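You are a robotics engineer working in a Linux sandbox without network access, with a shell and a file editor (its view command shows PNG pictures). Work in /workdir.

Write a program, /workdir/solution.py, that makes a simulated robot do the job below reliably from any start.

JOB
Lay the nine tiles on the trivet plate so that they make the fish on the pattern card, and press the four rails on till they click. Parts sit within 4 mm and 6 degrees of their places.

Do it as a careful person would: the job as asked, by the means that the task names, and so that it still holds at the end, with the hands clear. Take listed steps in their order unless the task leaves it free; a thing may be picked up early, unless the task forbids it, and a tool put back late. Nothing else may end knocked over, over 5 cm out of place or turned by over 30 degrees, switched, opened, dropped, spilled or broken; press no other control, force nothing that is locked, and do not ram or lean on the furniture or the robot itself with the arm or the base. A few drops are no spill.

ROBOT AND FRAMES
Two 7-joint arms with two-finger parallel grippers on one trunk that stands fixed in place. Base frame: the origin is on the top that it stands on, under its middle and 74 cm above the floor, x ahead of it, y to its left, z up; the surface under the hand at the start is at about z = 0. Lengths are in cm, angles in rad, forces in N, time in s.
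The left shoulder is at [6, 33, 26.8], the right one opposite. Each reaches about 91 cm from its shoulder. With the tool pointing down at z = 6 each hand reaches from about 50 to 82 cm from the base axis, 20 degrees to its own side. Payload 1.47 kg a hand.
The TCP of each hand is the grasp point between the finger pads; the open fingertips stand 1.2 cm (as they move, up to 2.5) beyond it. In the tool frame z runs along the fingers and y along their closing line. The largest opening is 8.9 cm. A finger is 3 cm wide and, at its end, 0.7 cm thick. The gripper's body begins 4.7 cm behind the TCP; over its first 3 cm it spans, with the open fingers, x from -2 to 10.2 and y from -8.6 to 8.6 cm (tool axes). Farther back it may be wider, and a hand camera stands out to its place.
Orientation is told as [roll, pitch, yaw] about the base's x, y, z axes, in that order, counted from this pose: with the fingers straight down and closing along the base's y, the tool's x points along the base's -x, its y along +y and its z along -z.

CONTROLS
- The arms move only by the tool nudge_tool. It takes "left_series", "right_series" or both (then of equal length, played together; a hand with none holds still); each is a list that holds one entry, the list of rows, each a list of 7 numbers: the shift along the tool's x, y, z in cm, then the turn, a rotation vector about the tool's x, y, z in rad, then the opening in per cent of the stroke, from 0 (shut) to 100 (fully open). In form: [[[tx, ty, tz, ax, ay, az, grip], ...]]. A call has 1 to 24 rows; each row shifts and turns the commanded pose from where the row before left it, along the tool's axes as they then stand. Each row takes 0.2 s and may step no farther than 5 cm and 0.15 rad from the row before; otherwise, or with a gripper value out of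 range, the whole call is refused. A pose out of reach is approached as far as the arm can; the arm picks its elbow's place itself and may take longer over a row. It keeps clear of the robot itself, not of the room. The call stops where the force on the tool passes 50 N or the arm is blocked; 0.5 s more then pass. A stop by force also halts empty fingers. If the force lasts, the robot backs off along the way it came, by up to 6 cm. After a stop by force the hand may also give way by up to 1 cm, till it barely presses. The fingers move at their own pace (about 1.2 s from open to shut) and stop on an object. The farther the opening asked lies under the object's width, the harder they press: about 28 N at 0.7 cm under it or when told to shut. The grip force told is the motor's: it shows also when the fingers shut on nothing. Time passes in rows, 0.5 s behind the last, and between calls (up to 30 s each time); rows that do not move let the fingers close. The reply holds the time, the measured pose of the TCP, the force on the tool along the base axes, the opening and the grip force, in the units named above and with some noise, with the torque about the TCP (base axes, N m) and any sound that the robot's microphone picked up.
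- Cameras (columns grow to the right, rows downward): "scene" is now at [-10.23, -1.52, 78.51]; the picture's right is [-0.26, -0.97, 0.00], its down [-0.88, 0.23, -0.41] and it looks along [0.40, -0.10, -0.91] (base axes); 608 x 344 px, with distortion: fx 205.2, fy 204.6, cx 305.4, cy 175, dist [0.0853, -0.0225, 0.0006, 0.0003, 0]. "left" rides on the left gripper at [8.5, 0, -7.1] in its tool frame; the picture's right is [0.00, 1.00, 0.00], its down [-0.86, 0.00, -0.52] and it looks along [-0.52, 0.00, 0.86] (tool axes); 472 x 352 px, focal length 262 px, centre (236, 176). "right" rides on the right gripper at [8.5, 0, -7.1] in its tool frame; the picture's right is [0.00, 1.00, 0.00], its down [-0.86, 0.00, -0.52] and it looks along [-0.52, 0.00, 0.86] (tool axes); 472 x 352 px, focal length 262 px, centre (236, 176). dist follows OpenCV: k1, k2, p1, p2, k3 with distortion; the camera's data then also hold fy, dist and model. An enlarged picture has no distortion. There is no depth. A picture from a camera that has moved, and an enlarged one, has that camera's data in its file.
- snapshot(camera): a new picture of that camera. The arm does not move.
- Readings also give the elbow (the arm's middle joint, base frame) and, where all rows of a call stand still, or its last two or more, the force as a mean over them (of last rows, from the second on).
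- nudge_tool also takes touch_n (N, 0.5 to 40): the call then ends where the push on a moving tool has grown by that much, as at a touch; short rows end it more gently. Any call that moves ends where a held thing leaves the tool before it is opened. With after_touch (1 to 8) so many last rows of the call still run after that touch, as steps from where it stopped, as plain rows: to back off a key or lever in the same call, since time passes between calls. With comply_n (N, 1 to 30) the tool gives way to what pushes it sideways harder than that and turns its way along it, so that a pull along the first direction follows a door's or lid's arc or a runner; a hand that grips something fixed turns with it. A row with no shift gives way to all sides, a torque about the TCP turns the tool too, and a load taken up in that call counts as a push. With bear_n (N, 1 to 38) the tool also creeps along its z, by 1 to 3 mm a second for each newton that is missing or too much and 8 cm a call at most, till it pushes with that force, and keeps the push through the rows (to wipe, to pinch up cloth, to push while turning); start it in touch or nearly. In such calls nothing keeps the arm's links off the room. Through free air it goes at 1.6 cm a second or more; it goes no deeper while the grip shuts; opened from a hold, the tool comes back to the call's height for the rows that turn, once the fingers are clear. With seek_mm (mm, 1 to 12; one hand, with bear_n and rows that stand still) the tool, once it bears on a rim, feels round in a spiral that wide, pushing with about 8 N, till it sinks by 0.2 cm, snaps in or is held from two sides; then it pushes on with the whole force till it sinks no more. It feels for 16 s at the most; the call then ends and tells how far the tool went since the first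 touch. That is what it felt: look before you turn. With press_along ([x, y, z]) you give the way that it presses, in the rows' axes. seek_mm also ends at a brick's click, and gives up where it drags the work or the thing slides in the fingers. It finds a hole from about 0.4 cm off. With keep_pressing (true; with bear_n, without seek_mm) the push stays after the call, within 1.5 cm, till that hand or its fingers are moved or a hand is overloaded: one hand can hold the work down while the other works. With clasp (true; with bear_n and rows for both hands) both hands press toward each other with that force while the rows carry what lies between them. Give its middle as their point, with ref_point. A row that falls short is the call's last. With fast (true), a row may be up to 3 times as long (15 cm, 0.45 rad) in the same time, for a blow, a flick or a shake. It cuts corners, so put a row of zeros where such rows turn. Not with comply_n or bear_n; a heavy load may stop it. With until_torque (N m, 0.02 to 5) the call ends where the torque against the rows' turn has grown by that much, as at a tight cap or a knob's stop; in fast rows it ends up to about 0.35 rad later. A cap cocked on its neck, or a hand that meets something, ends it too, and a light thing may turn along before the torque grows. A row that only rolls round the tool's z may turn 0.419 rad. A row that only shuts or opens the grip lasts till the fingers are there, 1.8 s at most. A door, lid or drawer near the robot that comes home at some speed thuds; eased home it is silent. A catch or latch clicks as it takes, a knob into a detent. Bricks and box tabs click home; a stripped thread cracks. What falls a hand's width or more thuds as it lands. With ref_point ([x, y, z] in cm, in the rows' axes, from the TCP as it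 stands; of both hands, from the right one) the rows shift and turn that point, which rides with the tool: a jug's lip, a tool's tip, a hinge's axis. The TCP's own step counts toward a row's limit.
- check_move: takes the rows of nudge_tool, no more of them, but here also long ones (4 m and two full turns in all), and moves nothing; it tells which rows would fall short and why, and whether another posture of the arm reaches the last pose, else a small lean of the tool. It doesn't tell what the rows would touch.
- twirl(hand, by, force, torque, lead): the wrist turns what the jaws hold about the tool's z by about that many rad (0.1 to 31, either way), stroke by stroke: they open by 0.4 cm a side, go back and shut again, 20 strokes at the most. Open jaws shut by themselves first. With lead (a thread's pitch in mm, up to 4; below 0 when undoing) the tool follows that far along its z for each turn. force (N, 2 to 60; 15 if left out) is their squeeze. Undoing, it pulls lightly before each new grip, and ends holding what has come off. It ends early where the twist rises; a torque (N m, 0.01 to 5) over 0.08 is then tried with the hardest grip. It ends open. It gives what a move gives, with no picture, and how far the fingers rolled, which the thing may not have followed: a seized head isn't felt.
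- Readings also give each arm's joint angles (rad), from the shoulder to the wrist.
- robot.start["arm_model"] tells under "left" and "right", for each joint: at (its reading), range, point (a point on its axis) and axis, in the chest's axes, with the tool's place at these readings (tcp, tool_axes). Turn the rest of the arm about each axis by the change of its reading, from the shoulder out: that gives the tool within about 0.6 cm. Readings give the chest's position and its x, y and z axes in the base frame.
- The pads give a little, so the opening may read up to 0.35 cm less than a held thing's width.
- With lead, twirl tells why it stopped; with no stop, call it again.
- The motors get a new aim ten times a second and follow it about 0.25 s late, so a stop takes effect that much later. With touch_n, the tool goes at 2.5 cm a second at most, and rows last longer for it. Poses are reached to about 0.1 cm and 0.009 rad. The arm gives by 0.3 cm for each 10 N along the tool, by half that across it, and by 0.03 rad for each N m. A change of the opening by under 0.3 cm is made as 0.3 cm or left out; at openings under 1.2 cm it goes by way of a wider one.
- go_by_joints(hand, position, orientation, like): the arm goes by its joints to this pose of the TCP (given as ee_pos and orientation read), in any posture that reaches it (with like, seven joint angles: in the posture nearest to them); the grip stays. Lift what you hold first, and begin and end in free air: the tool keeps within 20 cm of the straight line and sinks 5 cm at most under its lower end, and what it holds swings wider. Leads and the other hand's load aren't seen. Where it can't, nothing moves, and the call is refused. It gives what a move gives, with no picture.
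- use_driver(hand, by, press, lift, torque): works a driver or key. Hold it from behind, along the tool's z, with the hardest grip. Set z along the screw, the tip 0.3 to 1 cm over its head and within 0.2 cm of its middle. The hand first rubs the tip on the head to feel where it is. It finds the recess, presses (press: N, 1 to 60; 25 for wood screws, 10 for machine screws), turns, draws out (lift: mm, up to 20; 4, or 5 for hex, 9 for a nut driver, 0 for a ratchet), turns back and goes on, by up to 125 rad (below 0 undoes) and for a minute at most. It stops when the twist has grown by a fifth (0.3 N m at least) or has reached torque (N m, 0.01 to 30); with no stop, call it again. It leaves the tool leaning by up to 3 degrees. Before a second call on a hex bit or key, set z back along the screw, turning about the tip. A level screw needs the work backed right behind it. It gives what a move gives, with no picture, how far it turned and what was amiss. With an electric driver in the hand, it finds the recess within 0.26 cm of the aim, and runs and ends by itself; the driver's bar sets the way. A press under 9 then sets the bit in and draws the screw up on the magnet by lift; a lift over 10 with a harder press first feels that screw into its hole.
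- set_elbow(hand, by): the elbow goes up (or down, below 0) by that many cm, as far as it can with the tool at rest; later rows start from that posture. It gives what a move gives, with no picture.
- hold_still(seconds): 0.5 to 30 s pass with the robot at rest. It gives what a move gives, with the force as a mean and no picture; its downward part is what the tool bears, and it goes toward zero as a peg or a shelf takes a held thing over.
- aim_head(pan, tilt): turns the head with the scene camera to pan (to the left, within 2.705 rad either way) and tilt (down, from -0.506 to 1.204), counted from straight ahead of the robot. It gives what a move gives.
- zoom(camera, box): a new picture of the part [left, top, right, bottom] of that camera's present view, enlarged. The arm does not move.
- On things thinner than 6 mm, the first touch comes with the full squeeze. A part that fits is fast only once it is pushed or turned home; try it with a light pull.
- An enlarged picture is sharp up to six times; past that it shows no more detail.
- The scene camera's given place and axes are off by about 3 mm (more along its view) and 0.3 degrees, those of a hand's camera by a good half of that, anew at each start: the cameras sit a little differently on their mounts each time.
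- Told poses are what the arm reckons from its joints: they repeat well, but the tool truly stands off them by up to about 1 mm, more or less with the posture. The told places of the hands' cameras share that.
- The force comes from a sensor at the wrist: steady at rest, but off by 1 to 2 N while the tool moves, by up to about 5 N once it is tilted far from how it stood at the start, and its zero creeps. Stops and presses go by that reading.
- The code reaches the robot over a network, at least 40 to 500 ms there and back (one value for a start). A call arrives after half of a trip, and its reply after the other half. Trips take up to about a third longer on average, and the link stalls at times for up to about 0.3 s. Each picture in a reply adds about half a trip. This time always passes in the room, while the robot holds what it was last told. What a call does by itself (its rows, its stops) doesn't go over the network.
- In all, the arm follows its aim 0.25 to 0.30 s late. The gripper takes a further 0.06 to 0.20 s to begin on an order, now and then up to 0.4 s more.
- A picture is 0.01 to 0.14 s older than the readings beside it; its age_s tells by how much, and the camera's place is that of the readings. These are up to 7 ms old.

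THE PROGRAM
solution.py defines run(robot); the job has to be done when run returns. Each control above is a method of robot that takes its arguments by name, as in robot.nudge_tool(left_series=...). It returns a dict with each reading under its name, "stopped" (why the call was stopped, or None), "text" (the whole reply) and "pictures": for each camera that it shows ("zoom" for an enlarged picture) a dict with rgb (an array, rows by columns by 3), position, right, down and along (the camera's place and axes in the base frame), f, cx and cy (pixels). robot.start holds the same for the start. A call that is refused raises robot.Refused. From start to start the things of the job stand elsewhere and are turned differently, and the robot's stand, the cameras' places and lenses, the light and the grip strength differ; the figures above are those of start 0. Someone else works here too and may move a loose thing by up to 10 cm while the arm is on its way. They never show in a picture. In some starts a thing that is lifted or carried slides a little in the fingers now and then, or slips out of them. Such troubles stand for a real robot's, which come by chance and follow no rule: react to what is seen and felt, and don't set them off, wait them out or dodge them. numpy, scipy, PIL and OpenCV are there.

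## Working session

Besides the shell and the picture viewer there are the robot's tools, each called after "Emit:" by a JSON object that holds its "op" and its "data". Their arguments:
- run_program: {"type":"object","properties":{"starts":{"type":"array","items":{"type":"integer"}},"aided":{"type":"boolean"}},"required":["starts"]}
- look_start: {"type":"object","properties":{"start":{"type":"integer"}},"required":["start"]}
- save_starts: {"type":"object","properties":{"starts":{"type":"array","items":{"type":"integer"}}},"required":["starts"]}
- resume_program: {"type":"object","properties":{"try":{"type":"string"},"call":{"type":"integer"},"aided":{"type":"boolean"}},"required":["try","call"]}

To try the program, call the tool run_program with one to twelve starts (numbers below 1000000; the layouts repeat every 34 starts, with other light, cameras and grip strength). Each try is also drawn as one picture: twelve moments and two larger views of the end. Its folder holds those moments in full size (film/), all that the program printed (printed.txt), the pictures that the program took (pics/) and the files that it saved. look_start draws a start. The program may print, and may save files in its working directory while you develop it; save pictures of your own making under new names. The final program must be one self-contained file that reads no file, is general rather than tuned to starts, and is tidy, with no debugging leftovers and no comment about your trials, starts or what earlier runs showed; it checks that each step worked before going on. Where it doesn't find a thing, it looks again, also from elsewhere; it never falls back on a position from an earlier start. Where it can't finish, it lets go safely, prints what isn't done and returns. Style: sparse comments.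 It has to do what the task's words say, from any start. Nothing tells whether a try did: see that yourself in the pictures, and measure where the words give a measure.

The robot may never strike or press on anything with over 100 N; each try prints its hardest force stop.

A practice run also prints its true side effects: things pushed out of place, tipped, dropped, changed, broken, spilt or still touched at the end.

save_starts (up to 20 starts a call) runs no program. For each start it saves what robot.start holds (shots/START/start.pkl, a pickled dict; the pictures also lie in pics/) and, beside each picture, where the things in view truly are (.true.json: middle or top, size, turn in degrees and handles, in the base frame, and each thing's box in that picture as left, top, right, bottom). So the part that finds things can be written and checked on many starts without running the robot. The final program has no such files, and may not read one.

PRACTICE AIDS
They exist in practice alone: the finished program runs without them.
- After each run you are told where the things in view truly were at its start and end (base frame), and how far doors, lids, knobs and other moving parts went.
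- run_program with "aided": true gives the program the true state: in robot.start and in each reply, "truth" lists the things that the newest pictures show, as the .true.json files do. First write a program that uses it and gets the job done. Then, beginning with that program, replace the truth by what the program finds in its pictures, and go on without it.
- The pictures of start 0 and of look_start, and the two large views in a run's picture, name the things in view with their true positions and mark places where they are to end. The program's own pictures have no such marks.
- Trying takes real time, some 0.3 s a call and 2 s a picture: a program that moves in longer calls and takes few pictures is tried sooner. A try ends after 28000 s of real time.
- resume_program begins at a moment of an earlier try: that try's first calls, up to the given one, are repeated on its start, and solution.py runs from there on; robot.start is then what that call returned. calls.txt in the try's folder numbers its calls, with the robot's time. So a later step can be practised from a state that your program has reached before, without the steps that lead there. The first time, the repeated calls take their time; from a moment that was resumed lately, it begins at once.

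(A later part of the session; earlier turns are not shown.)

```bash
cd /workdir && sed -n 520,1040p solution.py
```

```text
        match = 0.0
        for blur in blurs:
            sigma = max(blur, 0.06, pixel)
            face = self.blurred(tile, np.sqrt(sigma ** 2 - 0.05 ** 2))[::2, ::2].ravel()
            image = cv2.GaussianBlur(view.red, (0, 0), np.sqrt(max((sigma / pixel) ** 2 - 1, 0.05)))
            keep = view.sees(centre + flat @ axes[:, :2].T) & (np.abs(flat).max(1) < 2.5 - min(2 * sigma, 0.3))
            if keep.mean() < 0.4:
                return centre, axes, 0.0
            shading = np.c_[np.ones(len(flat)), flat, flat ** 2, flat.prod(1)]
            basis = np.linalg.qr(np.c_[shading, face[:, None] * shading[:, :3]][keep])[0]

            def seen(x):
                c, R = displaced(centre, axes, free, x)
                return view.sample(image, c + flat[keep] @ R[:, :2].T)

            def unshaded(values):
                return values - basis[:, :6] @ (basis[:, :6].T @ values)

            def misfit(x):
                detail = unshaded(seen(x))
                return (detail - basis @ (basis.T @ detail)) / (detail.std() + 0.01)

            x = descend(misfit, np.zeros(len(free)), 0.01, 0.3)
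            a, b = unshaded(np.log(seen(x) + 20)), unshaded(np.log(face[keep] + 0.45))
            match = a @ b / (np.sqrt((a @ a) * (b @ b)) + 1e-6) if a.std() > 0.02 else 0.0
            centre, axes = displaced(centre, axes, free, x)
        return centre, axes, match

    def near(self, view, place, reach):
        """The tile that lies near a place, as (tile, centre, axes, match), or None."""
        fits = [(tile, *self.fit(view, tile, np.r_[pose[:2], THICKNESS], turn3(pose[2]), LEVEL))
                for score, tile, pose in self.guesses(view, place, THICKNESS, reach, range(9))[:3] if score > 0.5]
        if fits and max(f[3] for f in fits) < 0.93:
            raised = [(tile, *self.fit(view, tile, centre, axes, ANYHOW, (0.3, 0.15, 0.0)))
                      for tile, centre, axes, match in fits if match > 0.3]
            fits += [f for f in raised if 0.9 < f[1][2] < 4.5 and f[2][2, 2] > 0.8 and f[3] > 0.9]
        return max((f for f in fits if f[3] > 0.9), key=lambda f: f[3], default=None)

    def search(self, view, tile, place, reach, hints=()):
        """One tile, also where it leans or lies on others, as (centre, axes, match), or None."""
        guesses = [(score, np.r_[pose[:2], top], turn3(pose[2])) for top in (THICKNESS, LAID_TOP, 3.1, 4.3)
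                   for score, _, pose in self.guesses(view, place, top, reach, [tile]) if score > 0.35]
        best = None, None, 0.89
        for centre, axes in [*hints, *(guess[1:] for guess in sorted(guesses, key=lambda guess: -guess[0])[:8])]:
            fit = self.fit(view, tile, centre, axes, ANYHOW, (0.3, 0.15, 0.0))
            if 0.4 < fit[0][2] < 5.5 and fit[1][2, 2] > 0.7 and fit[2] > best[2]:
                best = fit
            if best[2] > 0.93:
                break
        return None if best[0] is None else best

    def all(self, view):
        pixels, places = view.plan_view(THICKNESS, 4, *view.footprint())
        mask = ((remap(view.blue, pixels) > 0.3) & (remap(view.open, pixels) > 0.99)).astype(np.uint8)
        labels, _ = ndimage.label(cv2.morphologyEx(mask, cv2.MORPH_CLOSE, np.ones((5, 5), np.uint8)))
        found = []
        for k, box in enumerate(ndimage.find_objects(labels), 1):
            spots = places[box][labels[box] == k]
            if len(spots) < 5 or np.ptp(spots, axis=0).max() > 15:
                continue
            for _ in range(3):
                for _, centre, axes, _ in found:
                    middle = view.on_level(view.project(centre), THICKNESS)[:2]
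                    spots = spots[np.abs((spots - middle) @ axes[:2, :2]).max(1) > 3.2]
                if len(spots) < 5:
                    break
                hit = self.near(view, spots.mean(0), 3.4)
                if hit is None or any(hit[0] == f[0] for f in found):
                    break
                found.append(hit)
        return found


def descend(misfit, x, probe, stride, rounds=12):
    """Gauss-Newton with a bounded step."""
    for _ in range(rounds):
        r = misfit(x)
        J = np.array([(misfit(x + d) - misfit(x - d)) / (2 * probe) for d in probe * np.eye(len(x))]).T
        step = np.linalg.lstsq(J.T @ J + 1e-6 * np.eye(len(x)), -J.T @ r, rcond=None)[0]
        x = x + step * min(1, stride / (np.abs(step).max() + 1e-12))
        if np.abs(step).max() < 0.001:
            break
    return x


def hole_rims(kind):
    """Points round a rail's two holes, in its own frame with the top at zero, and their normals."""
    normals = at_height(unit(np.linspace(0, 2 * np.pi, 16, endpoint=False)).T, 0)
    points = [HOLE_RADIUS * normals + [s * RAIL_HOLES[kind], 0, 0] for s in (-1, 1)]
    return np.vstack(points), np.vstack([normals, normals])


def fit_rail(view, kind, centre, axes, free, reach=0.5):
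    """Fits a rail's top by its outline and holes, as TileFinder.fit does a tile's. Gives centre, axes, match."""
    rims, rim_normals = hole_rims(kind)
    for span in (reach, 0.2, 0.12):
        outline, normals = box_outline(view, flat_pose(centre, axes), (RAIL_HALF[kind], RAIL_WIDTH / 2), (-THICKNESS, 0), 0.5)
        sides = find_edges(view, view.cool, centre + outline @ axes.T, normals @ axes.T, span, 2.5)
        holes = find_edges(view, view.red, centre + rims @ axes.T, rim_normals @ axes.T, min(span, 0.3), 4)
        if holes[2].sum() < 8:
            return centre, axes, 0.0

        def misfit(x):
            c, R = displaced(centre, axes, free, x)
            return np.r_[0.3 * edge_misfit(view, c + outline @ R.T, sides), edge_misfit(view, c + rims @ R.T, holes), x]

        x = least_squares(misfit, np.zeros(len(free)), loss="cauchy", f_scale=0.5).x
        centre, axes = displaced(centre, axes, free, x)
    close = np.abs(edge_misfit(view, centre + rims @ axes.T, holes)) < max(0.8, 0.06 / view.pixel_size(centre))
    return centre, axes, close.sum() / len(rims)


def find_rails(view, top=THICKNESS):
    """Rails at about a height, as (kind, centre, axes), told by their two holes in a strip of darker wood."""
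    scale = 7
    pixels, places = view.plan_view(top, scale, *view.footprint())
    blur = max(0.08 / view.pixel_size(np.r_[view.footprint()[0], top]), 0.3)
    light = np.log(remap(cv2.GaussianBlur(view.light, (0, 0), blur), pixels) + 1)
    xx, xy, yy = (ndimage.gaussian_filter(light, 0.25 * scale, order=o) for o in ((0, 2), (1, 1), (2, 0)))
    pits = (0.25 * scale) ** 2 * (xx + yy - np.hypot(xx - yy, 2 * xy)) / 2
    brown = cv2.blur(remap(view.blue, pixels), (9, 9)) < -0.3
    peaks = (pits > 0.08) & (pits == ndimage.maximum_filter(pits, 9)) & brown & (remap(view.open, pixels) > 0.99)
    spots = places[peaks][np.argsort(-pits[peaks])][:40]
    found, used = [], set()
    for j, i in ((j, i) for j in range(len(spots)) for i in range(j)):
        along = spots[j] - spots[i]
        kind = int(np.linalg.norm(along) / 2 > np.mean(RAIL_HOLES))
        if abs(np.linalg.norm(along) / 2 - RAIL_HOLES[kind]) > 0.3 or used & {i, j}:
            continue
        pose = np.r_[spots[i] + along / 2, np.arctan2(along[1], along[0])]
        run = np.linspace(-1, 1, 25) * (RAIL_HALF[kind] - 0.5)
        strips = placed(pose, np.stack(np.broadcast_arrays(run, np.array([[0.55], [-0.55], [2.1], [-2.1]]), top), -1))
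        seen, blue = view.sees(strips), view.sample(view.blue, strips)
        if seen.all(0).sum() < 10:
            continue
        blue = blue[:, seen.all(0)]
        wood = np.median(blue[:2])
        even = wood < -0.35 and np.percentile(np.abs(blue[:2] - wood), 85) < 0.2
        if even and np.percentile(blue[2:].max(0), 20) > wood + 0.12 and np.median(blue[2:].min(0)) > wood - 0.08:
            centre, axes, match = fit_rail(view, kind, np.r_[pose[:2], top], turn3(pose[2]), LEVEL)
            if match > 0.4:
                found.append((kind, centre, axes))
                used |= {i, j}
    return found


def fit_rail_on_edge(view, kind, centre, axes, free):
    """As fit_rail, for a rail that stands on a narrow side and so shows no holes from above."""
    for span in (0.7, 0.3, 0.2):
        outline, normals = box_outline(view, flat_pose(centre, axes), (RAIL_HALF[kind], THICKNESS / 2), (-RAIL_WIDTH, 0), 0.5)
        sides = find_edges(view, view.cool, centre + outline @ axes.T, normals @ axes.T, span, 2.0)

        def misfit(x):
            c, R = displaced(centre, axes, free, x)
            return np.r_[edge_misfit(view, c + outline @ R.T, sides), x]

        x = least_squares(misfit, np.zeros(len(free)), loss="cauchy", f_scale=1.0).x
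        centre, axes = displaced(centre, axes, free, x)
    close = normals[sides[2]][np.abs(edge_misfit(view, centre + outline @ axes.T, sides)) < 1.5]
    ends = (close[:, 0] > 0).any() + (close[:, 0] < 0).any()
    return centre, axes, min((close[:, 1] > 0).sum(), (close[:, 1] < 0).sum()) / (normals[:, 1] > 0).sum() * (ends > 0)


def find_rails_on_edge(view, kind):
    """Rails of a kind that stand on a narrow side, as (centre, axes)."""
    scale = 5
    pixels, places = view.plan_view(1.5, scale, *view.footprint())
    blue, seen = remap(view.blue, pixels), remap(view.open, pixels) > 0.99
    wood = seen & (blue < -0.2)
    if wood.sum() < 200:
        return []
    found = []
    for darker in (0.16, 0.26):
        mask = np.uint8(seen & (blue < np.median(blue[wood]) - darker))
        labels, _ = ndimage.label(cv2.morphologyEx(mask, cv2.MORPH_OPEN, np.ones((3, 3), np.uint8)))
        for k, box in enumerate(ndimage.find_objects(labels), 1):
            middle, size, angle = cv2.minAreaRect(np.float32(places[box][labels[box] == k]))
            if abs(max(size) - 2 * RAIL_HALF[kind] - 0.8) > 2 or min(size) > 4:
                continue
            pixel, axes = view.project(np.r_[middle, 1.5]), turn3(np.radians(angle) + np.pi / 2 * (size[1] > size[0]))
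            fits = [fit_rail_on_edge(view, kind, view.on_level(pixel, under + 1.5) + 0.6 * UP, axes, RAISED)
                    for under in (0, LAID_TOP)]
            centre, axes, match = max(fits, key=lambda f: f[2])
            if match > 0.75 and 1.6 < centre[2] < 4.7 and all(np.linalg.norm(centre - f[0]) > 1 for f in found):
                found.append((centre, axes))
    return found


def plate_edges(view, pose, reach):
    points, normals = box_outline(view, pose, (PLATE_HALF, PLATE_HALF), (0, PLATE_TOP), 0.3)
    keep = (np.abs(points[:, 0]) > 2.9) | (points[:, 1] < 0)
    points, normals = points[keep], normals[keep]
    world, ways = placed(pose, points), normals @ turn3(pose[2]).T
    found = find_edges(view, np.sqrt(view.red), world, ways, reach, 0.4)
    inside, outside = (pick_pixels(view.blue, found[0] + k * found[1]) for k in (-4, 4))
    steep = ((world - view.position) * ways).sum(1) < 1.7 * view.position[2]
    return points, normals, (*found[:2], found[2] & steep & (outside < inside - 0.12) & (inside > -0.35))


def fit_plate(view, pose, reach=0.6):
    """Fits the plate's outline. Gives the pose and how many points bear it out along its x and y."""
    start = pose
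    for span in (reach, min(reach, 0.4), 0.15):
        points, normals, found = plate_edges(view, pose, span)
        if found[2].sum() < 12:
            return start, np.zeros(2)
        weight = np.where(points[found[2], 2] > 0, 1, 0.5)

        def misfit(x):
            return np.r_[weight * edge_misfit(view, placed(x, points), found), 0.3 * (x - start) * [1, 1, 10]]

        pose = least_squares(misfit, pose, loss="cauchy", f_scale=0.7 + 3 * span, x_scale=[1, 1, 0.1]).x
    close = np.abs(edge_misfit(view, placed(pose, points), found)) < 1.0
    return pose, np.abs(normals[found[2]][close, :2]).sum(0)


def count_pins(view, pose):
    pins = placed(pose, at_height(PINS, 1.5))
    return (view.sees(pins) & (view.sample(ndimage.minimum_filter(view.blue, 7), pins) < -1.15)).sum()


def register(view, pose, marks, pixels, edge_weight, slack):
    """The plate's pose by its edges and by marks on it; corrects the camera's height and tilt to suit."""
    centre, axes = np.r_[pose[:2], LAID_TOP], turn3(pose[2])
    points, _, found = plate_edges(view, pose, 0.25)
    weight = edge_weight * np.where(points[found[2], 2] > 0, 1, 0.4)

    def misfit(x):
        c, R = displaced(centre, axes, ANYHOW, x)
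        errors = np.r_[edge_misfit(view, c + (points - LAID_TOP * UP) @ R.T, found),
                       (view.project(c + (marks - LAID_TOP * UP) @ R.T) - pixels).ravel()]
        softened = np.sign(errors) * np.sqrt(np.log1p((errors / 0.8) ** 2))
        return np.r_[softened * np.r_[weight, np.ones(pixels.size)], x / [slack, slack, 0.12, 0.012, 0.012, 0.3 * slack]]

    c, R = displaced(centre, axes, ANYHOW, least_squares(misfit, np.zeros(6), x_scale=0.01).x)
    pose = flat_pose(c, R)
    back = turn3(pose[2]) @ R.T
    view.position, view.axes = np.r_[c[:2], LAID_TOP] + back @ (view.position - c), view.axes @ back.T
    return pose


def fit_mount(views, poses):
    """How a hand's camera sits on its mount, from its views of the plate. Gives that and the plate's pose."""
    spread = np.r_[0.2, 0.2, 0.25, [0.004] * 3]
    edges = [plate_edges(view, pose, 0.3) for view, pose in zip(views, poses)]

    def misfit(x):
        errors = [x[:6] / spread, x[9:] / 0.04]
        for view, (points, _, found), slack in zip(views, edges, x[9:].reshape(-1, 3)):
            view.remount(x[:6])
            pixels = edge_misfit(view, placed(x[6:9], points) + slack, found)
            errors.append(0.5 * np.tanh(pixels) * np.where(points[found[2], 2] > 0, 1, 0.4))
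        return np.concatenate(errors)

    x = least_squares(misfit, np.r_[np.zeros(6), poses[-1], np.zeros(3 * len(views))], x_scale="jac").x
    return x[:6], x[6:9]


def find_plate(view):
    """The plate as (pose, whether its tab was made out), or None."""
    scale = 2
    pixels, places = view.plan_view(PLATE_TOP, scale, *view.footprint())
    seen = remap(view.open, pixels) > 0.99
    blue, light = remap(view.blue, pixels), remap(view.light, pixels)
    wood = seen & (blue < -0.2) & (blue > -0.85)
    if wood.sum() < 200:
        return None
    bright, tone = np.median(light[wood]), np.median(blue[wood])
    wood = seen & (np.abs(blue - tone) < 0.15) & (light > 0.55 * bright)
    dark = seen & (blue > tone + 0.2) & (blue < tone + 0.75) & (light < 0.62 * bright)
    cover = (dark | (seen & (blue > 0.5))).astype(np.float32) - wood
    steps = np.arange(-17 * scale, 17 * scale + 1) / scale
    window = np.stack(np.meshgrid(steps, steps), -1)
    best = (0,)
    for yaw in np.radians(np.arange(0, 90, 4)):
        extent = np.abs(window @ turn2(yaw)).max(-1)
        inside, ring = (extent < PLATE_HALF) & (extent > 6.5), (extent > PLATE_HALF + 0.3) & (extent < PLATE_HALF + 2)
        within = cv2.filter2D(cover, -1, np.float32(inside / inside.sum()), borderType=cv2.BORDER_CONSTANT)
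        around = cv2.filter2D(np.float32(wood) - dark, -1, np.float32(ring / ring.sum()), borderType=cv2.BORDER_CONSTANT)
        score = np.maximum(within, 0) * np.maximum(around, 0)
        best = max(best, (score.max(), yaw, tuple(places.reshape(-1, 2)[score.argmax()])))
    if best[0] < 0.2:
        return None
    pose, support = fit_plate(view, np.r_[best[2], best[1]], 1.2)
    if support.min() < 12:
        return None
    tab = np.array([(x, PLATE_HALF + y, PLATE_TOP) for x in (-1.5, -1.2, 1.2, 1.5) for y in (1.3, 2.0, 2.7)])
    evidence = []
    for k in range(4):
        spots = (placed(pose + [0, 0, k * np.pi / 2], tab)[:, :2] - places[0, 0]) * scale
        evidence.append(pick_pixels(np.float32(dark) - wood, spots).mean())
    order = np.argsort(evidence)[::-1]
    pose[2] = wrap(pose[2] + order[0] * np.pi / 2)
    return pose, evidence[order[1]] < -0.3 and evidence[order[0]] > evidence[order[1]] + 0.5 or (
        evidence[order[0]] > 0.7 and evidence[order[1]] < 0.2)


class Setback(Exception):
    """A step did not work out; the caller may try it another way."""


class Rig:
    """The robot's controls, with poses as arrays and moves checked against the room."""

    def __init__(self, robot):
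        self.robot = robot
        self.room = Room(robot.start)
        self.state = dict(robot.start)
        self.reply = robot.start
        self.grip = {h: 100.0 for h in HANDS}
        self.mount = {h: np.zeros(6) for h in HANDS}
        self.head = None
        self.heard_click = False
        self.random = np.random.default_rng(0)

    def call(self, name, **arguments):
        try:
            self.reply = getattr(self.robot, name)(**arguments)
        except self.robot.Refused as refusal:
            raise Setback(f"{name} refused: {refusal}") from None
        self.state.update(self.reply)
        self.heard_click |= any(sound in str(self.reply.get("heard")) for sound in ("snap", "click"))
        for h in HANDS:
            self.room.joints[h] = np.array(self.state[h + "_joint angles"])
        return self.reply

    def pose(self, hand):
        R = Rotation.from_euler("xyz", self.state[hand + "_orientation"]).as_matrix() @ DOWN
        return np.array(self.state[hand + "_ee_pos"]), R

    def opening(self, hand):
        return self.state[hand + "_opening"]

    def rows(self, hand, poses, step, turn=0.14):
        p, R = self.pose(hand)
        rows = []
        for goal, axes in poses:
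            twist = Rotation.from_matrix(R.T @ axes).as_rotvec()
            n = int(np.ceil(max(np.linalg.norm(goal - p) / step, np.linalg.norm(twist) / turn, 1e-6)))
            for _ in range(n):
                rows.append([*map(float, R.T @ (goal - p) / n), *map(float, twist / n), self.grip[hand]])
                R = R @ Rotation.from_rotvec(twist / n).as_matrix()
            p = goal
        return rows

    def nudge(self, hand, rows, **options):
        """Plays the rows; returns why they were stopped, if they were."""
        for i in range(0, len(rows), 24):
            if self.call("nudge_tool", **{hand + "_series": [rows[i:i + 24]]}, **options)["stopped"]:
                return self.reply["stopped"]
        return None

    def glide(self, hand, poses, step=4.0, **options):
        return self.nudge(hand, self.rows(hand, poses, step), **options)

    def shift(self, hand, by, step=4.0, **options):
        p, R = self.pose(hand)
        return self.glide(hand, [(p + by, R)], step, **options)

    def set_opening(self, hand, opening):
        grip = float(np.clip(100 * opening / STROKE, 0, 100))
        if grip != self.grip[hand] or abs(self.opening(hand) - opening) > 0.3:
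            self.grip[hand] = grip
            self.nudge(hand, [[0, 0, 0, 0, 0, 0, grip]])

    def travel(self, hand, goal):
        """Goes by the joints to a posture, on a way that is clear."""
        arm = self.room.arms[hand]
        for _ in range(3):
            start, rest = self.room.joints[hand], self.room.rest[hand]
            way = self.find_way(hand, start, goal)
            if way is None:
                out, back = self.find_way(hand, start, rest), self.find_way(hand, rest, goal)
                if out is None or back is None:
                    raise Setback(f"no clear way for the {hand} arm")
                way = out + back[1:]
            for q in [q for a, b in zip(way, way[1:]) for q in self.split_leg(arm, a, b)]:
                self.go(hand, q)
                joints = arm.forward([q, self.room.joints[hand]])[2]
                if np.abs(joints[0] - joints[1]).max() > 4 and q is not goal:
                    break
            else:
                return
        raise Setback(f"the {hand} arm does not keep to its way")

    def go(self, hand, q, halvings=2):
        """One leg by the joints; where that is refused, by halves, and at last in a straight line."""
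        arm, start = self.room.arms[hand], self.room.joints[hand]
        p, R = (v[0] for v in arm.forward(q)[:2])
        angles = Rotation.from_matrix(R @ DOWN).as_euler("xyz")
        try:
            self.call("go_by_joints", hand=hand, position=p.tolist(), orientation=angles.tolist(), like=q.tolist())
        except Setback:
            end, reached = arm.inverse(start[None], p, R, 15)
            if halvings:
                for part_way in ((start + q) / 2, q):
                    self.go(hand, part_way, halvings - 1)
            elif reached[0] and np.min(self.room.clearance(hand, np.linspace(start, end[0], 8), self.opening(hand), self.room.joints)) > 1:
                self.glide(hand, [(p, R)], 2.0)
            else:
                raise
        if self.reply["stopped"] or np.linalg.norm(self.pose(hand)[0] - p) > 1.5:
            raise Setback(f"the {hand} arm was held up: {self.reply['stopped']}")

    def split_leg(self, arm, a, b):
        t = np.linspace(0, 1, 9)[:, None]
        p = arm.forward(a + t * (b - a))[0]
        if segment_distance(p, p[0], p[-1]).max() < 12 and p[:, 2].min() > min(p[0, 2], p[-1, 2]) - 3:
            return [b]
        return self.split_leg(arm, a, (a + b) / 2) + self.split_leg(arm, (a + b) / 2, b)

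    def waypoints(self, arm, ends, count, scatter):
        """Postures to go by: the ends raised, and scattered ones with the tool hanging down."""
        p, R = arm.forward(ends)[:2]
        raised, lifted = arm.inverse(np.tile(ends, (2, 1)), np.r_[p + 10 * UP, p + 24 * UP], np.r_[R, R], 15)
        q = ends[0] + self.random.uniform(-0.1, 1.1, (count, 7)) * (ends[1] - ends[0]) + self.random.normal(0, scatter, (count, 7))
        q = np.clip(q - self.random.uniform(0, 0.6, (count, 1)) * np.eye(7)[1], arm.low + 0.1, arm.high - 0.1)
        p, R = arm.forward(q)[:2]
        yaws = np.arctan2(-R[:, 1, 0] - R[:, 0, 1], R[:, 1, 1] - R[:, 0, 0])
        q, reached = arm.inverse(q, np.c_[p[:, :2], np.clip(p[:, 2], 18, 55)], tool_axes(yaws), 12)
        return np.r_[raised[lifted], q[reached]]

    def find_way(self, hand, start, goal):
        """Postures with clear straight legs between them, or None."""
        arm, opening = self.room.arms[hand], self.opening(hand)

        def leeway(q):
            """Room, room to the robot itself, height, the wrist's distance from the first axis, and the tool's hang."""
            at, axes, points, _ = arm.forward(q)
            wrist = np.linalg.norm(points[:, 5, :2] - arm.base, axis=1)
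            return np.stack([*self.room.clearance(hand, q, opening, self.room.joints), at[:, 2], wrist, -axes[:, 2, 2]], 1)

        def clear(a, b):
            return (leeway(np.linspace(a, b, 4 + int(np.abs(b - a).max() / 0.05))) > needs).all()

        ends = np.array([start, goal])
        needs = np.minimum((3, 2, 9, 9, 0.5), leeway(ends).min(0) - (0.3, 0.3, 0.7, 0.5, 0.1))
        if clear(start, goal):
            return [start, goal]
        for count, scatter in ((30, 0.3), (150, 0.35), (600, 0.5), (1500, 0.8)):
            nodes = self.waypoints(arm, ends, count, scatter)
            nodes = np.r_[ends, nodes[(leeway(nodes) > needs + (0.5, 0.5, 0, 2, 0)).all(1)]]
            apart = np.linalg.norm((nodes[:, None] - nodes) * (1, 1, 1, 1, 0.7, 0.7, 0.3), axis=-1)
            queue, done = [(0, 0, [0])], set()
            while queue:
                _, length, way = heapq.heappop(queue)
                i = way[-1]
                if i in done or len(way) > 1 and not clear(nodes[way[-2]], nodes[i]):
                    continue
                if i == 1:
                    return [*nodes[way[:-1]], goal]
                done.add(i)
                for j in {1, *np.argsort(apart[i])[:16].tolist()} - done:
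                    heapq.heappush(queue, (length + apart[i, j] + 1.3 * apart[j, 1], length + apart[i, j] + 0.4, way + [j]))

    def best_posture(self, hand, poses, margin, opening, drop):
        """The easiest posture for any of the poses that is clear there and so much lower, as (cost, posture)."""
        arm = self.room.arms[hand]
        q = np.vstack([arm.postures(p, R) for p, R in poses])
        if not len(q):
            return np.inf, None
        at, axes = arm.forward(q)[:2]
        low, reached = arm.inverse(q, at - drop * UP, axes, 8)
        room = np.min([self.room.clearance(hand, state, opening, self.room.rest) for state in (q, low)], axis=(0, 1))
        cost = np.maximum(arm.strain(q), arm.strain(low)) + 0.1 * np.abs(q - self.room.joints[hand]).sum(1)
        cost[(room < margin) | ~reached | (drop > 0) & (np.minimum(low - arm.low, arm.high - low).min(1) < 0.1)] = np.inf
        return cost.min(), q[cost.argmin()]

    def settle(self, hand, p, R):
        """Goes to a pose, anew where the joints came to rest too far off."""
        for _ in range(3):
            at, axes = self.pose(hand)
            if np.linalg.norm((at - p)[:2]) + 4 * abs(Rotation.from_matrix(axes @ R.T).as_rotvec()[2]) < 0.085:
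                return
            self.glide(hand, [(p, R)], 2.0)

    def bear(self, hand, force, rows=()):
        """Pushes down with a force, at rest and then through the rows."""
        rest = [[0, 0, 0, 0, 0, 0, self.grip[hand]]] * 3
        return self.nudge(hand, rest + list(rows), bear_n=force, press_along=(-self.pose(hand)[1][2]).tolist())

    def feel(self, hand, by):
        """Moves slowly; tells whether it met something."""
        return self.shift(hand, by, 0.13, touch_n=4) is not None

    def look(self, hand):
        picture = self.call("snapshot", camera=hand)["pictures"][hand]
        return View(picture, self.pose(hand), self.opening(hand), self.mount[hand])

    def aim(self, pan, tilt):
        self.call("aim_head", pan=float(np.clip(pan, -2.7, 2.7)), tilt=float(np.clip(tilt, 0, 1.2)))
        self.head = self.call("snapshot", camera="scene")["pictures"]["scene"]

    def zoom(self, points):
        """An enlarged picture from the head that holds the points."""
        head = self.head
        local = (points - head["position"]) @ np.array([head["right"], head["down"], head["along"]]).T
        lens = np.array([[head["f"], 0, head["cx"]], [0, head.get("fy", head["f"]), head["cy"]], [0, 0, 1]])
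        rays = at_height(np.clip(local[:, :2] / np.maximum(local[:, 2:], 1), -1.6, 1.6), 1)
        pixels = cv2.projectPoints(rays, np.zeros(3), np.zeros(3), lens, np.array(head.get("dist", [0] * 5), float))[0][:, 0]
        size = np.array(np.shape(head["rgb"])[1::-1])
        low = np.clip(pixels.min(0), 0, size - 30)
        box = np.r_[low, np.clip(pixels.max(0), low + 30, size)]
        return View(self.call("zoom", camera="scene", box=box.astype(int).tolist())["pictures"]["zoom"])


CARRY_GAP, HOVER = 3.1, 6.0
SHALLOW, DEEP = 0.7, 0.9

Grip = namedtuple("Grip", "offset axes")
Take = namedtuple("Take", "hand grip posture margin cost")
Plan = namedtuple("Plan", "cost margin hand grip hover goal spin bend")


class Part:
    """A tile (told by its cell) or a rail (0 short, 1 long), with the middle and the axes of its top face."""

    def __init__(self, centre, axes, tile=None, rail=None, on_edge=False):
        self.centre, self.axes, self.tile, self.rail, self.on_edge = centre, axes, tile, rail, on_edge
        self.turns = np.arange(4) * np.pi / 2 if rail is None else np.array([0, np.pi])
        self.seat, self.clicked = None, False
```

```bash
cd /workdir && sed -n 1040,1540p solution.py
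```

```text
        self.seat, self.clicked = None, False

    @property
    def name(self):
        return f"tile {self.tile + 1}" if self.rail is None else ("a short rail", "a long rail")[self.rail]

    @property
    def pose(self):
        return flat_pose(self.centre, self.axes)

    @property
    def thickness(self):
        return RAIL_WIDTH if self.on_edge else THICKNESS

    @property
    def width(self):
        return TILE_SIDE if self.rail is None else THICKNESS if self.on_edge else RAIL_WIDTH

    @property
    def half(self):
        return np.array([TILE_SIDE / 2 if self.rail is None else RAIL_HALF[self.rail], self.width / 2])

    def lay(self, pose, top):
        self.centre, self.axes = np.r_[pose[:2], top], turn3(pose[2])

    def lies_on(self, level):
        slack = 0.3 if self.rail is None else 0.45
        return abs(self.centre[2] - self.thickness - level) < slack and self.axes[2, 2] > np.cos(0.065)

    def distance(self, points):
        """Distance to the part and to all that is under it."""
        local = (points - self.centre) @ self.axes
        return box_distance(np.concatenate([np.abs(local[..., :2]) - self.half, local[..., 2:]], -1))

    def tool(self, grip):
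        return self.centre + self.axes @ grip.offset, self.axes @ grip.axes

    def rim(self):
        """Points round the part, in its own frame."""
        t = np.linspace(0, 1, 12, endpoint=False)[:, None, None]
        return at_height(((SQUARE + t * (np.roll(SQUARE, 1, 0) - SQUARE)) * self.half).reshape(-1, 2), 0)

    def grip(self, depth, turn, pitch=0.0, shift=0.0):
        R = tool_axes(turn, pitch)
        return Grip([shift, 0, 1.5 * abs(np.sin(pitch)) - depth] - tip_length(self.width) * R[:, 2], R)

    def any_grips(self):
        """Tool poses in the part's frame, also leaning and off the middle."""
        shifts = (0,) if self.rail is None else (0, -3.5, 3.5, -5.5, 5.5)
        return [self.grip(DEEP, *way) for way in itertools.product(self.turns, (0, -0.25, 0.25, -0.5, 0.5), shifts)]


def tool_for(grip, pose, top):
    """The tool's pose that holds a part level at a planar pose; takes one pose or many."""
    turn = Rotation.from_rotvec(pose[..., 2:] * UP).as_matrix()
    return at_height(pose[..., :2], top) + turn @ grip.offset, turn @ grip.axes


def fingertips(p, R, opening, tip):
    """Points on the ends of the two fingers."""
    across = np.linspace(-FINGER_HALF, FINGER_HALF, 7)
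    return p + [(x, s * (opening / 2 + y), tip) for x in across for s in (-1, 1) for y in (0, 0.6)] @ R.T


def carry_way(start, goal, spin, bend):
    t = np.linspace(0, 1, 20)[:, None]
    line = goal[:2] - start[:2]
    across = turn2(np.pi / 2) @ line / (np.linalg.norm(line) + 1e-6)
    turn = spin + wrap(goal[2] - start[2] - spin)
    return np.c_[start[:2] + t * line + bend * np.sin(np.pi * t) * across, start[2] + turn * np.clip(1.5 * t - 0.3, 0, 1)]


class Planner:
    """Chooses hand, grip and way for carrying a part low over the table, by playing the arm's motion through."""

    def __init__(self, room):
        self.room = room
        self.missed = []

    def margins(self, hand, q, opening):
        room, body = self.room.clearance(hand, q, opening, self.room.rest)
        return np.minimum(room, body - 0.5)

    def doubt(self, hand, p, R):
        """Cost of a grip that is like one that failed before."""
        return sum(3 * (abs(R[:, 1] @ axes[:, 1]) > 0.9) + 3 * (hand == used and R[:, 0] @ axes[:, 0] > 0.9)
                   for used, at, axes in self.missed if np.linalg.norm(p - at) < 1.5)

    def takes(self, part, grips, distance):
        """Ways to take the part where it lies; `distance` tells what is near it."""
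        found = []
        for hand, grip in itertools.product(HANDS, grips):
            p, R = part.tool(grip)
            tips = fingertips(p, R, part.width + 1.1, tip_length(part.width))
            arm = self.room.arms[hand]
            q = arm.postures(p, R) if tips[:, 2].min() > 0.1 and R[2, 2] < -0.7 else []
            if not len(q):
                continue
            room = distance(tips).min()
            margin = np.minimum(self.margins(hand, q, part.width + 1.1), 1.4 + 7 * room)
            extra = (6 * max(0.5 - room, 0) + 3 * np.arccos(-grip.axes[2, 2]) + 0.3 * np.abs(grip.offset[0])
                     + 4 * (tips - part.centre).dot(part.axes[:, 2]).min() + 4 * DEEP + self.doubt(hand, p, R))
            cost = arm.strain(q) + 2 * np.maximum(3 - margin, 0)
            found += [Take(hand, grip, q[i], margin[i], extra) for i in np.argsort(cost)[:4] if margin[i] > -0.3]
        return found

    def plans(self, part, takes, goals, top, bends=(0,)):
        """Plans for bringing the part to any of the goals, best first."""
        found = []
        for hand, arm in self.room.arms.items():
            options = [(take, goal, spin, bend) for take in takes if take.hand == hand for goal in goals for bend in bends
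                       for spin in wrap(goal[2] - part.pose[2]) + np.array([0, -2, 2]) * np.pi if abs(spin) < 4.8]
            if not options:
                continue
            ways = np.array([carry_way(part.pose, *option[1:]) for option in options])
            ways = np.concatenate([ways, ways[:, -1:]], 1)
            tops = np.r_[np.full(ways.shape[1] - 1, CARRY_GAP + part.thickness), top]
            p, R = map(np.array, zip(*(tool_for(option[0].grip, way, tops) for option, way in zip(options, ways))))
            q = np.array([option[0].posture for option in options])
            at, axes = arm.forward(q)[:2]
            hover, good = arm.inverse(q, at + HOVER * UP, axes, 8)
            track = [hover]
            for k in range(ways.shape[1]):
                q, reached = arm.inverse(q, p[:, k], R[:, k], 4)
                good &= reached & (np.minimum(q - arm.low, arm.high - q).min(1) > 0.1)
                track.append(q)
            track = np.stack(track, 1)
            for i in np.flatnonzero(good):
                (_, grip, _, margin, extra), goal, spin, bend = options[i]
                load = np.array([placed(pose, part.rim()) for pose in ways[i, 1:]]) + (CARRY_GAP + 0.6) * UP
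                margin = min(margin, self.margins(hand, track[i], part.width + 1.1).min(),
                             self.room.fixed_distance(load).min() + 1.0)
                cost = (extra + arm.strain(track[i]).max() + 2 * max(3.5 - margin, 0)
                        + 0.1 * np.abs(np.diff(track[i], axis=0)).sum() + 0.03 * abs(bend))
                found.append(Plan(cost, margin, hand, grip, hover[i], goal, spin, bend))
        return sorted(found, key=lambda plan: plan.cost)

    def routes(self, part, takes, goals, top):
        """As plans, on curved ways too where the straight ones are tight."""
        found = self.plans(part, takes, goals, top)
        if not found or found[0].margin < min(2.5, max(take.margin for take in takes) - 0.3):
            found += self.plans(part, takes, goals, top, (-16, -8, 8, 16))
        return sorted((plan for plan in found if plan.margin > -0.3), key=lambda plan: plan.cost)

    def drag(self, part, way):
        """A plan for drawing a part along with the shut fingers set on its top, or None."""
        found = []
        for hand, yaw, pitch in itertools.product(HANDS, np.arange(8) * np.pi / 4, (0, -0.3, 0.3, -0.55, 0.55)):
            arm, R = self.room.arms[hand], tool_axes(yaw, pitch)
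            offset = -R @ (-1.5 * np.sign(R[2, 0]) * (pitch != 0), 0, tip_length(0))
            q = arm.postures(part.centre + offset, R)
            if not len(q):
                continue
            hover, above = arm.inverse(q, part.centre + offset + HOVER * UP, R, 8)
            end, along = arm.inverse(q, part.centre + offset + np.r_[way, 0], R, 8)
            margin = np.min([self.margins(hand, posture, 0) for posture in (hover, q, end)], axis=0)
            cost = arm.strain(q) + 2 * np.maximum(3 - margin, 0) + 3 * abs(pitch) + self.doubt(hand, part.centre + offset, R)
            found += [Plan(cost[i], margin[i], hand, Grip(part.axes.T @ offset, part.axes.T @ R), hover[i], way, 0, 0)
                      for i in np.flatnonzero(above & along & (margin > 0))]
        return min(found, key=lambda plan: plan.cost, default=None)


LAY_PITCH = 5.04
TILE_ORDER = (4, 1, 3, 5, 7, 0, 2, 6, 8)
SEATS = [(0, np.array([-PIN_LINE, 0, np.pi / 2])), (0, np.array([PIN_LINE, 0, np.pi / 2])),
         (1, np.array([0, -PIN_LINE, 0])), (1, np.array([0, PIN_LINE, 0]))]
LOOKOUTS = [(8, 12), (8, -12), (20, -52), (0, -60), (45, -30), (35, 0), (45, 30), (20, 52), (0, 60), (55, 55), (70, 30),
            (70, -30), (55, -55)]
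RAIL_TOPS = (THICKNESS, 1.9, 2.6, 3.3, 4.0)


def box_corners(centre, axes, low, high):
    return centre + np.array(list(itertools.product(*zip(low, high)))) @ axes.T


def cell_of(part):
    return np.r_[LAY_PITCH * CELLS[part.tile], 0]


class Bench:
    """Knows where the things lie, and looks for them."""

    def __init__(self, rig):
        self.rig, self.room = rig, rig.room
        self.parts, self.plate, self.plate_known = [], None, False
        self.finder, self.planner = None, Planner(rig.room)
        self.working = set(HANDS)
        self.calibrated = set()
        self.table = [np.zeros(2)] + [arm.base for arm in self.room.arms.values()]
        self.leads = []
        self.charted = True

    def lift_hands(self):
        rows = {}
        for hand in HANDS:
            p, R = self.rig.pose(hand)
            rows[hand + "_series"] = [[[*map(float, R.T @ UP * max(46 - p[2], 0) / 10), 0, 0, 0, 100]] * 10]
        self.rig.call("nudge_tool", **rows)

    def read_card(self):
        rig = self.rig
        if self.room.card is None:
            self.lift_hands()
        for pan in (0, 0.5, -0.5):
            rig.aim(pan, 0.85)
            sighting = find_card(rig.zoom(box_corners(np.zeros(3), turn3(pan), (40, -40, 0), (80, 40, 25))))
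            if sighting is None:
                continue
            self.room.place_card(sighting[0])
            self.use(None)
            middle = card_point(sighting[0], 0, 0) - rig.head["position"]
            rig.aim(np.arctan2(middle[1], middle[0]), np.arctan2(-middle[2], np.linalg.norm(middle[:2])))
            view = rig.zoom(card_point(sighting[0], *(12 * SQUARE).T))
            sighting = find_card(view)
            pattern = sighting and read_pattern(view, sighting[1])
            if pattern is not None:
                self.room.place_card(sighting[0])
                self.finder = TileFinder(pattern)
                self.table += list(placed(sighting[0], np.array([(s * CARD_HALF, CARD_FOOT, 0) for s in (-1, 1)]))[:, :2])
                return
        raise Setback("the pattern card was not made out")

    def rise(self, hand):
        p, R = self.rig.pose(hand)
        if p[2] < 8:
            self.rig.glide(hand, [(np.r_[p[:2], 9], R)])

    def use(self, hand):
        """Sends every arm but this one to rest."""
        for other in sorted(self.working - {hand}, key=lambda h: -self.rig.pose(h)[0][2]):
            self.rise(other)
            self.rig.travel(other, self.room.rest[other])
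            self.working.discard(other)
        if hand:
            self.working.add(hand)
            self.rise(hand)

    def reach(self, poses, margin, opening, hands=HANDS, drop=0.0):
        """Brings a hand to one of the poses, the one at work if that is about as easy. Gives that hand, or None."""
        options = []
        for hand in hands:
            cost, q = self.rig.best_posture(hand, poses, margin, opening, drop)
            options.append((cost + 2.5 * (hand not in self.working) + (hand not in self.calibrated), hand, q))
        cost, hand, q = min(options, default=(np.inf, None, None))
        if cost < np.inf:
            self.use(hand)
            self.rig.set_opening(hand, opening)
            self.rig.travel(hand, q)
            return hand

    def tile(self, index):
        return next((part for part in self.parts if part.tile == index), None)

    def rail_on(self, seat):
        return next((part for part in self.laid() if np.allclose(part.seat[:2], seat[:2])), None)

    def laid(self):
        return [part for part in self.parts if part.seat is not None]

    def loose(self):
        return [part for part in self.parts if part.seat is None]

    def missing(self):
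        return len(self.parts) < 13 or not self.plate_known

    def over_plate(self, part):
        return np.abs(placed(relative(self.plate, part.pose), part.rim())[:, :2]).max(1).min() < PLATE_HALF

    def alone(self, part):
        return self.distance(placed(part.pose, part.rim()) + 0.5 * UP, part).min() > 0.3

    def seats(self, part):
        """Where a loose part is to go, in the plate's frame."""
        if part.rail is None:
            return [cell_of(part)]
        seat = next(seat for kind, seat in SEATS if kind == part.rail and self.rail_on(seat) is None)
        return [seat, seat + [0, 0, np.pi]]

    def forget(self, part, lead):
        self.parts.remove(part)
        self.leads.append(np.array(lead[:2]))

    def plate_distance(self, points):
        local = (points - at_height(self.plate[:2], 0)) @ turn3(self.plate[2])
        plate = box_distance(np.abs(local) - [PLATE_HALF, PLATE_HALF, PLATE_TOP])
        tab = box_distance(np.abs(local - [0, PLATE_HALF, 0]) - [2.1, 3.6, PLATE_TOP])
        pins = box_distance(np.abs(local[:, None] - at_height(PINS, 0)) - [0.3, 0.3, LAID_TOP]).min(1)
        return np.minimum.reduce([plate, tab, pins])

    def distance(self, points, but=None):
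        """Distance to the plate, its pins and the parts."""
        return np.minimum.reduce([self.plate_distance(points)] + [part.distance(points) for part in self.parts if part is not but])

    def off_table(self, places):
        """How far places lie outside the stretch of table that things were seen standing on."""
        hull = ConvexHull(np.vstack([self.table, placed(self.plate, at_height(PLATE_HALF * SQUARE, 0))[:, :2]])).equations
        return (places[..., :2] @ hull[:, :2].T + hull[:, 2]).max(-1)

    def move_plate(self, pose):
        for part in self.laid():
            part.lay(compose(pose, relative(self.plate, part.pose)), part.centre[2])
        self.plate = pose

    def lose_plate(self):
        self.plate_known = False
        self.leads.append(self.plate[:2])
        raise Setback("the plate is not where it was seen")

    def enter(self, part):
        if self.room.card_distance(part.centre) > 0:
            self.parts.append(part)
            self.table.append(part.centre[:2])
            if self.plate_known and self.adopt(part):
                self.charted = False

    def adopt(self, part):
        """Counts a part as laid if it lies at its place or near enough to be slid there."""
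        pose = relative(self.plate, part.pose)
        if part.rail is None:
            off = pose - cell_of(part)
            if np.abs(off[:2]).max() < 1.2 and abs(off[2]) < 0.3 and part.lies_on(PLATE_TOP):
                part.seat = cell_of(part)
        elif not part.on_edge and part.centre[2] < LAID_TOP + 0.7 and part.axes[2, 2] > np.cos(0.075):
            for kind, seat in SEATS:
                if (kind == part.rail and np.linalg.norm(pose[:2] - seat[:2]) < 0.6 and abs(np.sin(pose[2] - seat[2])) < 0.05
                        and self.rail_on(seat) is None):
                    part.seat = seat
        if part.seat is not None:
            part.lay(part.pose, LAID_TOP)
        return part.seat is not None

    def strange_rails(self, view, kind, tops, but=None):
        """Rails of a kind in a view that are not among the known ones."""
        known = [part for part in self.parts if part.rail is not None and part is not but]

        def strange(centre, axes):
            pixel = view.project(centre)
            return not any(abs(axes[:, 0] @ part.axes[:, 0]) > 0.98 and (np.abs(
                (view.on_level(pixel, part.centre[2]) - part.centre) @ part.axes[:, :2]) < (2.5, 1.3)).all() for part in known)

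        for top in tops:
            found = [Part(centre, axes, rail=seen) for seen, centre, axes in find_rails(view, top) if strange(centre, axes)]
            known += found
            if any(part.rail == kind for part in found):
                return [part for part in found if part.rail == kind]
        standing = find_rails_on_edge(view, kind) if view.tool and view.position[2] < 35 else []
        return [Part(centre, axes, rail=kind, on_edge=True) for centre, axes in standing if strange(centre, axes)]

    def find_tile(self, view, index, place, reach):
        """A tile near a place, as (centre, axes), or None; lying flat on the table or the plate wins a near tie."""
        known = self.tile(index)
        hints = [(known.centre + rise * UP, known.axes) for rise in (0, 0.8)] if known else []
        found = self.finder.search(view, index, place, reach, hints)
        if found is None:
            return None
        centre, axes, match = found
        fits = [(centre, axes, match - 0.015)]
        for top in (THICKNESS, LAID_TOP):
            flat = Part(view.on_level(view.project(centre), top), turn3(flat_pose(centre, axes)[2]), tile=index)
            if top == THICKNESS:
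                possible = not self.plate_known or self.plate_distance(placed(flat.pose, flat.rim())).min() > -0.45
            else:
                possible = self.plate_known and self.plate_distance(flat.centre[None] * [1, 1, 0])[0] < 1
            if possible:
                fits.append(self.finder.fit(view, index, flat.centre, flat.axes, LEVEL))
        return max(fits, key=lambda fit: fit[2])[:2]

    def locate_plate(self, view):
        """Finds the plate by a tile that lies on it, or else by its outline."""
        sighting = None
        for part in [part for part in self.laid() if part.rail is None][:3]:
            found = None if sighting else self.finder.search(view, part.tile, part.centre[:2], 12)
            if found:
                spot, axes = view.on_level(view.project(found[0]), LAID_TOP), turn3(flat_pose(*found[:2])[2])
                fit = self.fit(view, part, spot, axes, LEVEL)
                sighting = fit and (compose(flat_pose(*fit), relative(part.pose, self.plate)), True)
        sighting = sighting or find_plate(view)
        if sighting and self.room.card_distance(np.r_[sighting[0][:2], 0]) > 0:
            self.move_plate(sighting[0])
            self.plate_known, self.charted = sighting[1], not self.laid()

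    def note(self, view, lead=None):
        """Enters the missing things that a view shows; near a lead it looks harder."""
        if not self.plate_known:
            self.locate_plate(view)
        if any(self.tile(index) is None for index in range(9)):
            for index, centre, axes, _ in self.finder.all(view):
                if self.tile(index) is None:
                    part = Part(centre, axes, tile=index)
                    if self.plate_known and not self.alone(part):
                        part.centre, part.axes = self.find_tile(view, index, centre[:2], 3) or (centre, axes)
                    self.enter(part)
        for index in range(9) if lead is not None else ():
            found = self.tile(index) is None and self.find_tile(view, index, lead, 12)
            if found:
                self.enter(Part(*found, tile=index))
        for kind in (0, 1):
            wanted = 2 - sum(part.rail == kind for part in self.parts)
            for part in self.strange_rails(view, kind, RAIL_TOPS if view.tool else RAIL_TOPS[:1])[:wanted] if wanted else []:
                self.enter(part)

    def peer(self, place, height):
        """A hand camera's view down on a place, or None."""
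        options = []
        for hand, lean in itertools.product(HANDS, (0, 10)):
            base = self.room.arms[hand].base
            azimuth = np.arctan2(*(place - base)[::-1])
            eye = base + unit(azimuth) * np.clip(np.linalg.norm(place - base) + lean, 26, 66)
            turned = tool_axes(azimuth + np.arange(4) * np.pi / 2, CAMERA_TILT)
            cost = np.linalg.norm(eye - place) + 0.05 * np.linalg.norm(place - base) - 4 * (hand in self.working)
            options.append((cost, hand, [(np.r_[eye, height] - R @ CAMERA_AT, R) for R in turned]))
        for _, hand, poses in sorted(options, key=lambda option: option[0]):
            if self.reach(poses, 3.0, STROKE, [hand]):
                return self.rig.look(hand)

    def peer_round(self, places, height, close=False):
        for place in places:
            place = np.array(place[:2], float)
            view = self.missing() and self.peer(place, height)
            if view:
                self.note(view, place if close else None)

    def survey(self):
        """Looks where things went missing, then from the head, then all round, till everything is known."""
        self.peer_round(self.leads[-3:], 30, True)
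        if self.missing():
            self.use(None)
            self.rig.aim(0, 1.15)
        for x, y in itertools.product((42, 8, 70), (0, -40, 40)):
            if self.missing():
                self.note(self.rig.zoom(box_corners(np.array([x, y, 0]), np.eye(3), (-27, -27, 0), (27, 27, 0))))
        if self.plate is not None and not self.plate_known:
            self.peer_round([self.plate], 36)
        self.peer_round([lead + 7 * unit(a) for lead in self.leads[-2:] for a in (0, 2.1, 4.2)], 25, True)
        self.peer_round(LOOKOUTS, 42)
        if not self.missing():
            self.leads = []

    def view_plate(self, quarters, hands):
        """A hand with its view of the whole plate, turned by any of so many quarter turns; or None."""
        yaws = self.plate[2] + np.array(quarters) * np.pi / 2
        for height in (17, 23):
            hand = self.reach([(np.r_[self.plate[:2] - 3 * unit(a), height], tool_axes(a)) for a in yaws], 2.5, STROKE, hands)
            if hand:
                return self.rig.look(hand)

    def calibrate(self, hand):
        """Finds how the hand's camera sits, from views of the plate with the hand turned all ways."""
        views, poses = [], []
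        for quarter in range(4):
            view = self.view_plate([quarter], [hand])
            pose, support = fit_plate(view, self.plate, 1.3) if view else (None, np.zeros(2))
            if support.min() > 25:
                views.append(view)
                poses.append(pose)
                self.move_plate(pose)
        if views:
            self.rig.mount[hand], pose = fit_mount(views, poses)
            self.move_plate(pose)
        elif not self.laid():
            self.lose_plate()
        self.calibrated.add(hand)

    def fit(self, view, part, centre, axes, free, least=0.82):
        """Fits a part; gives its centre and axes, or None."""
        if part.rail is None:
            fits = [self.finder.fit(view, part.tile, centre, axes, free, (blur, 0.0)) for blur in (0.2, 0.1)]
            centre, axes, match = max(fits, key=lambda fit: fit[2])
        else:
            fitter = fit_rail_on_edge if part.on_edge else fit_rail
            centre, axes, match = fitter(view, part.rail, centre, axes, [k for k in free if k != 3])
        return (centre, axes) if match > (least if part.rail is None else 0.45) else None

    def measure_rail(self, view, part, centre, axes):
        """Fits a rail from a guess, level where it lies flat on the table or the plate. Tells whether it is there."""
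        fit = self.fit(view, part, centre, axes, ANYHOW)
        if not fit:
            return False
        part.centre, part.axes = fit
        for level in (0, PLATE_TOP):
            if part.lies_on(level) or self.alone(part) and part.centre[2] < part.thickness + 1:
                top = level + part.thickness
                part.lay(flat_pose(view.on_level(view.project(part.centre), top), part.axes), top)
                part.centre, part.axes = self.fit(view, part, part.centre, part.axes, LEVEL) or (part.centre, part.axes)
                break
        return True

    def refind(self, view, part):
        """Measures a part anew; forgets it if it isn't there."""
        if part.rail is None:
            found = (self.find_tile(view, part.tile, part.centre[:2], 1.5) or self.find_tile(view, part.tile, part.centre[:2], 11)
                     or self.fit(view, part, part.centre, part.axes, LEVEL, 0.75))
            if found:
                part.centre, part.axes = found
                return True
        else:
            others = self.strange_rails(view, part.rail, RAIL_TOPS, part)
            unmoved = Part(part.centre, part.axes, rail=part.rail, on_edge=part.on_edge)
            for other in sorted(others, key=lambda o: np.linalg.norm(o.centre - part.centre)) + [unmoved]:
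                part.on_edge = other.on_edge
                end_for_end = turn3(np.pi * (other.axes[:, 0] @ part.axes[:, 0] < 0))
```

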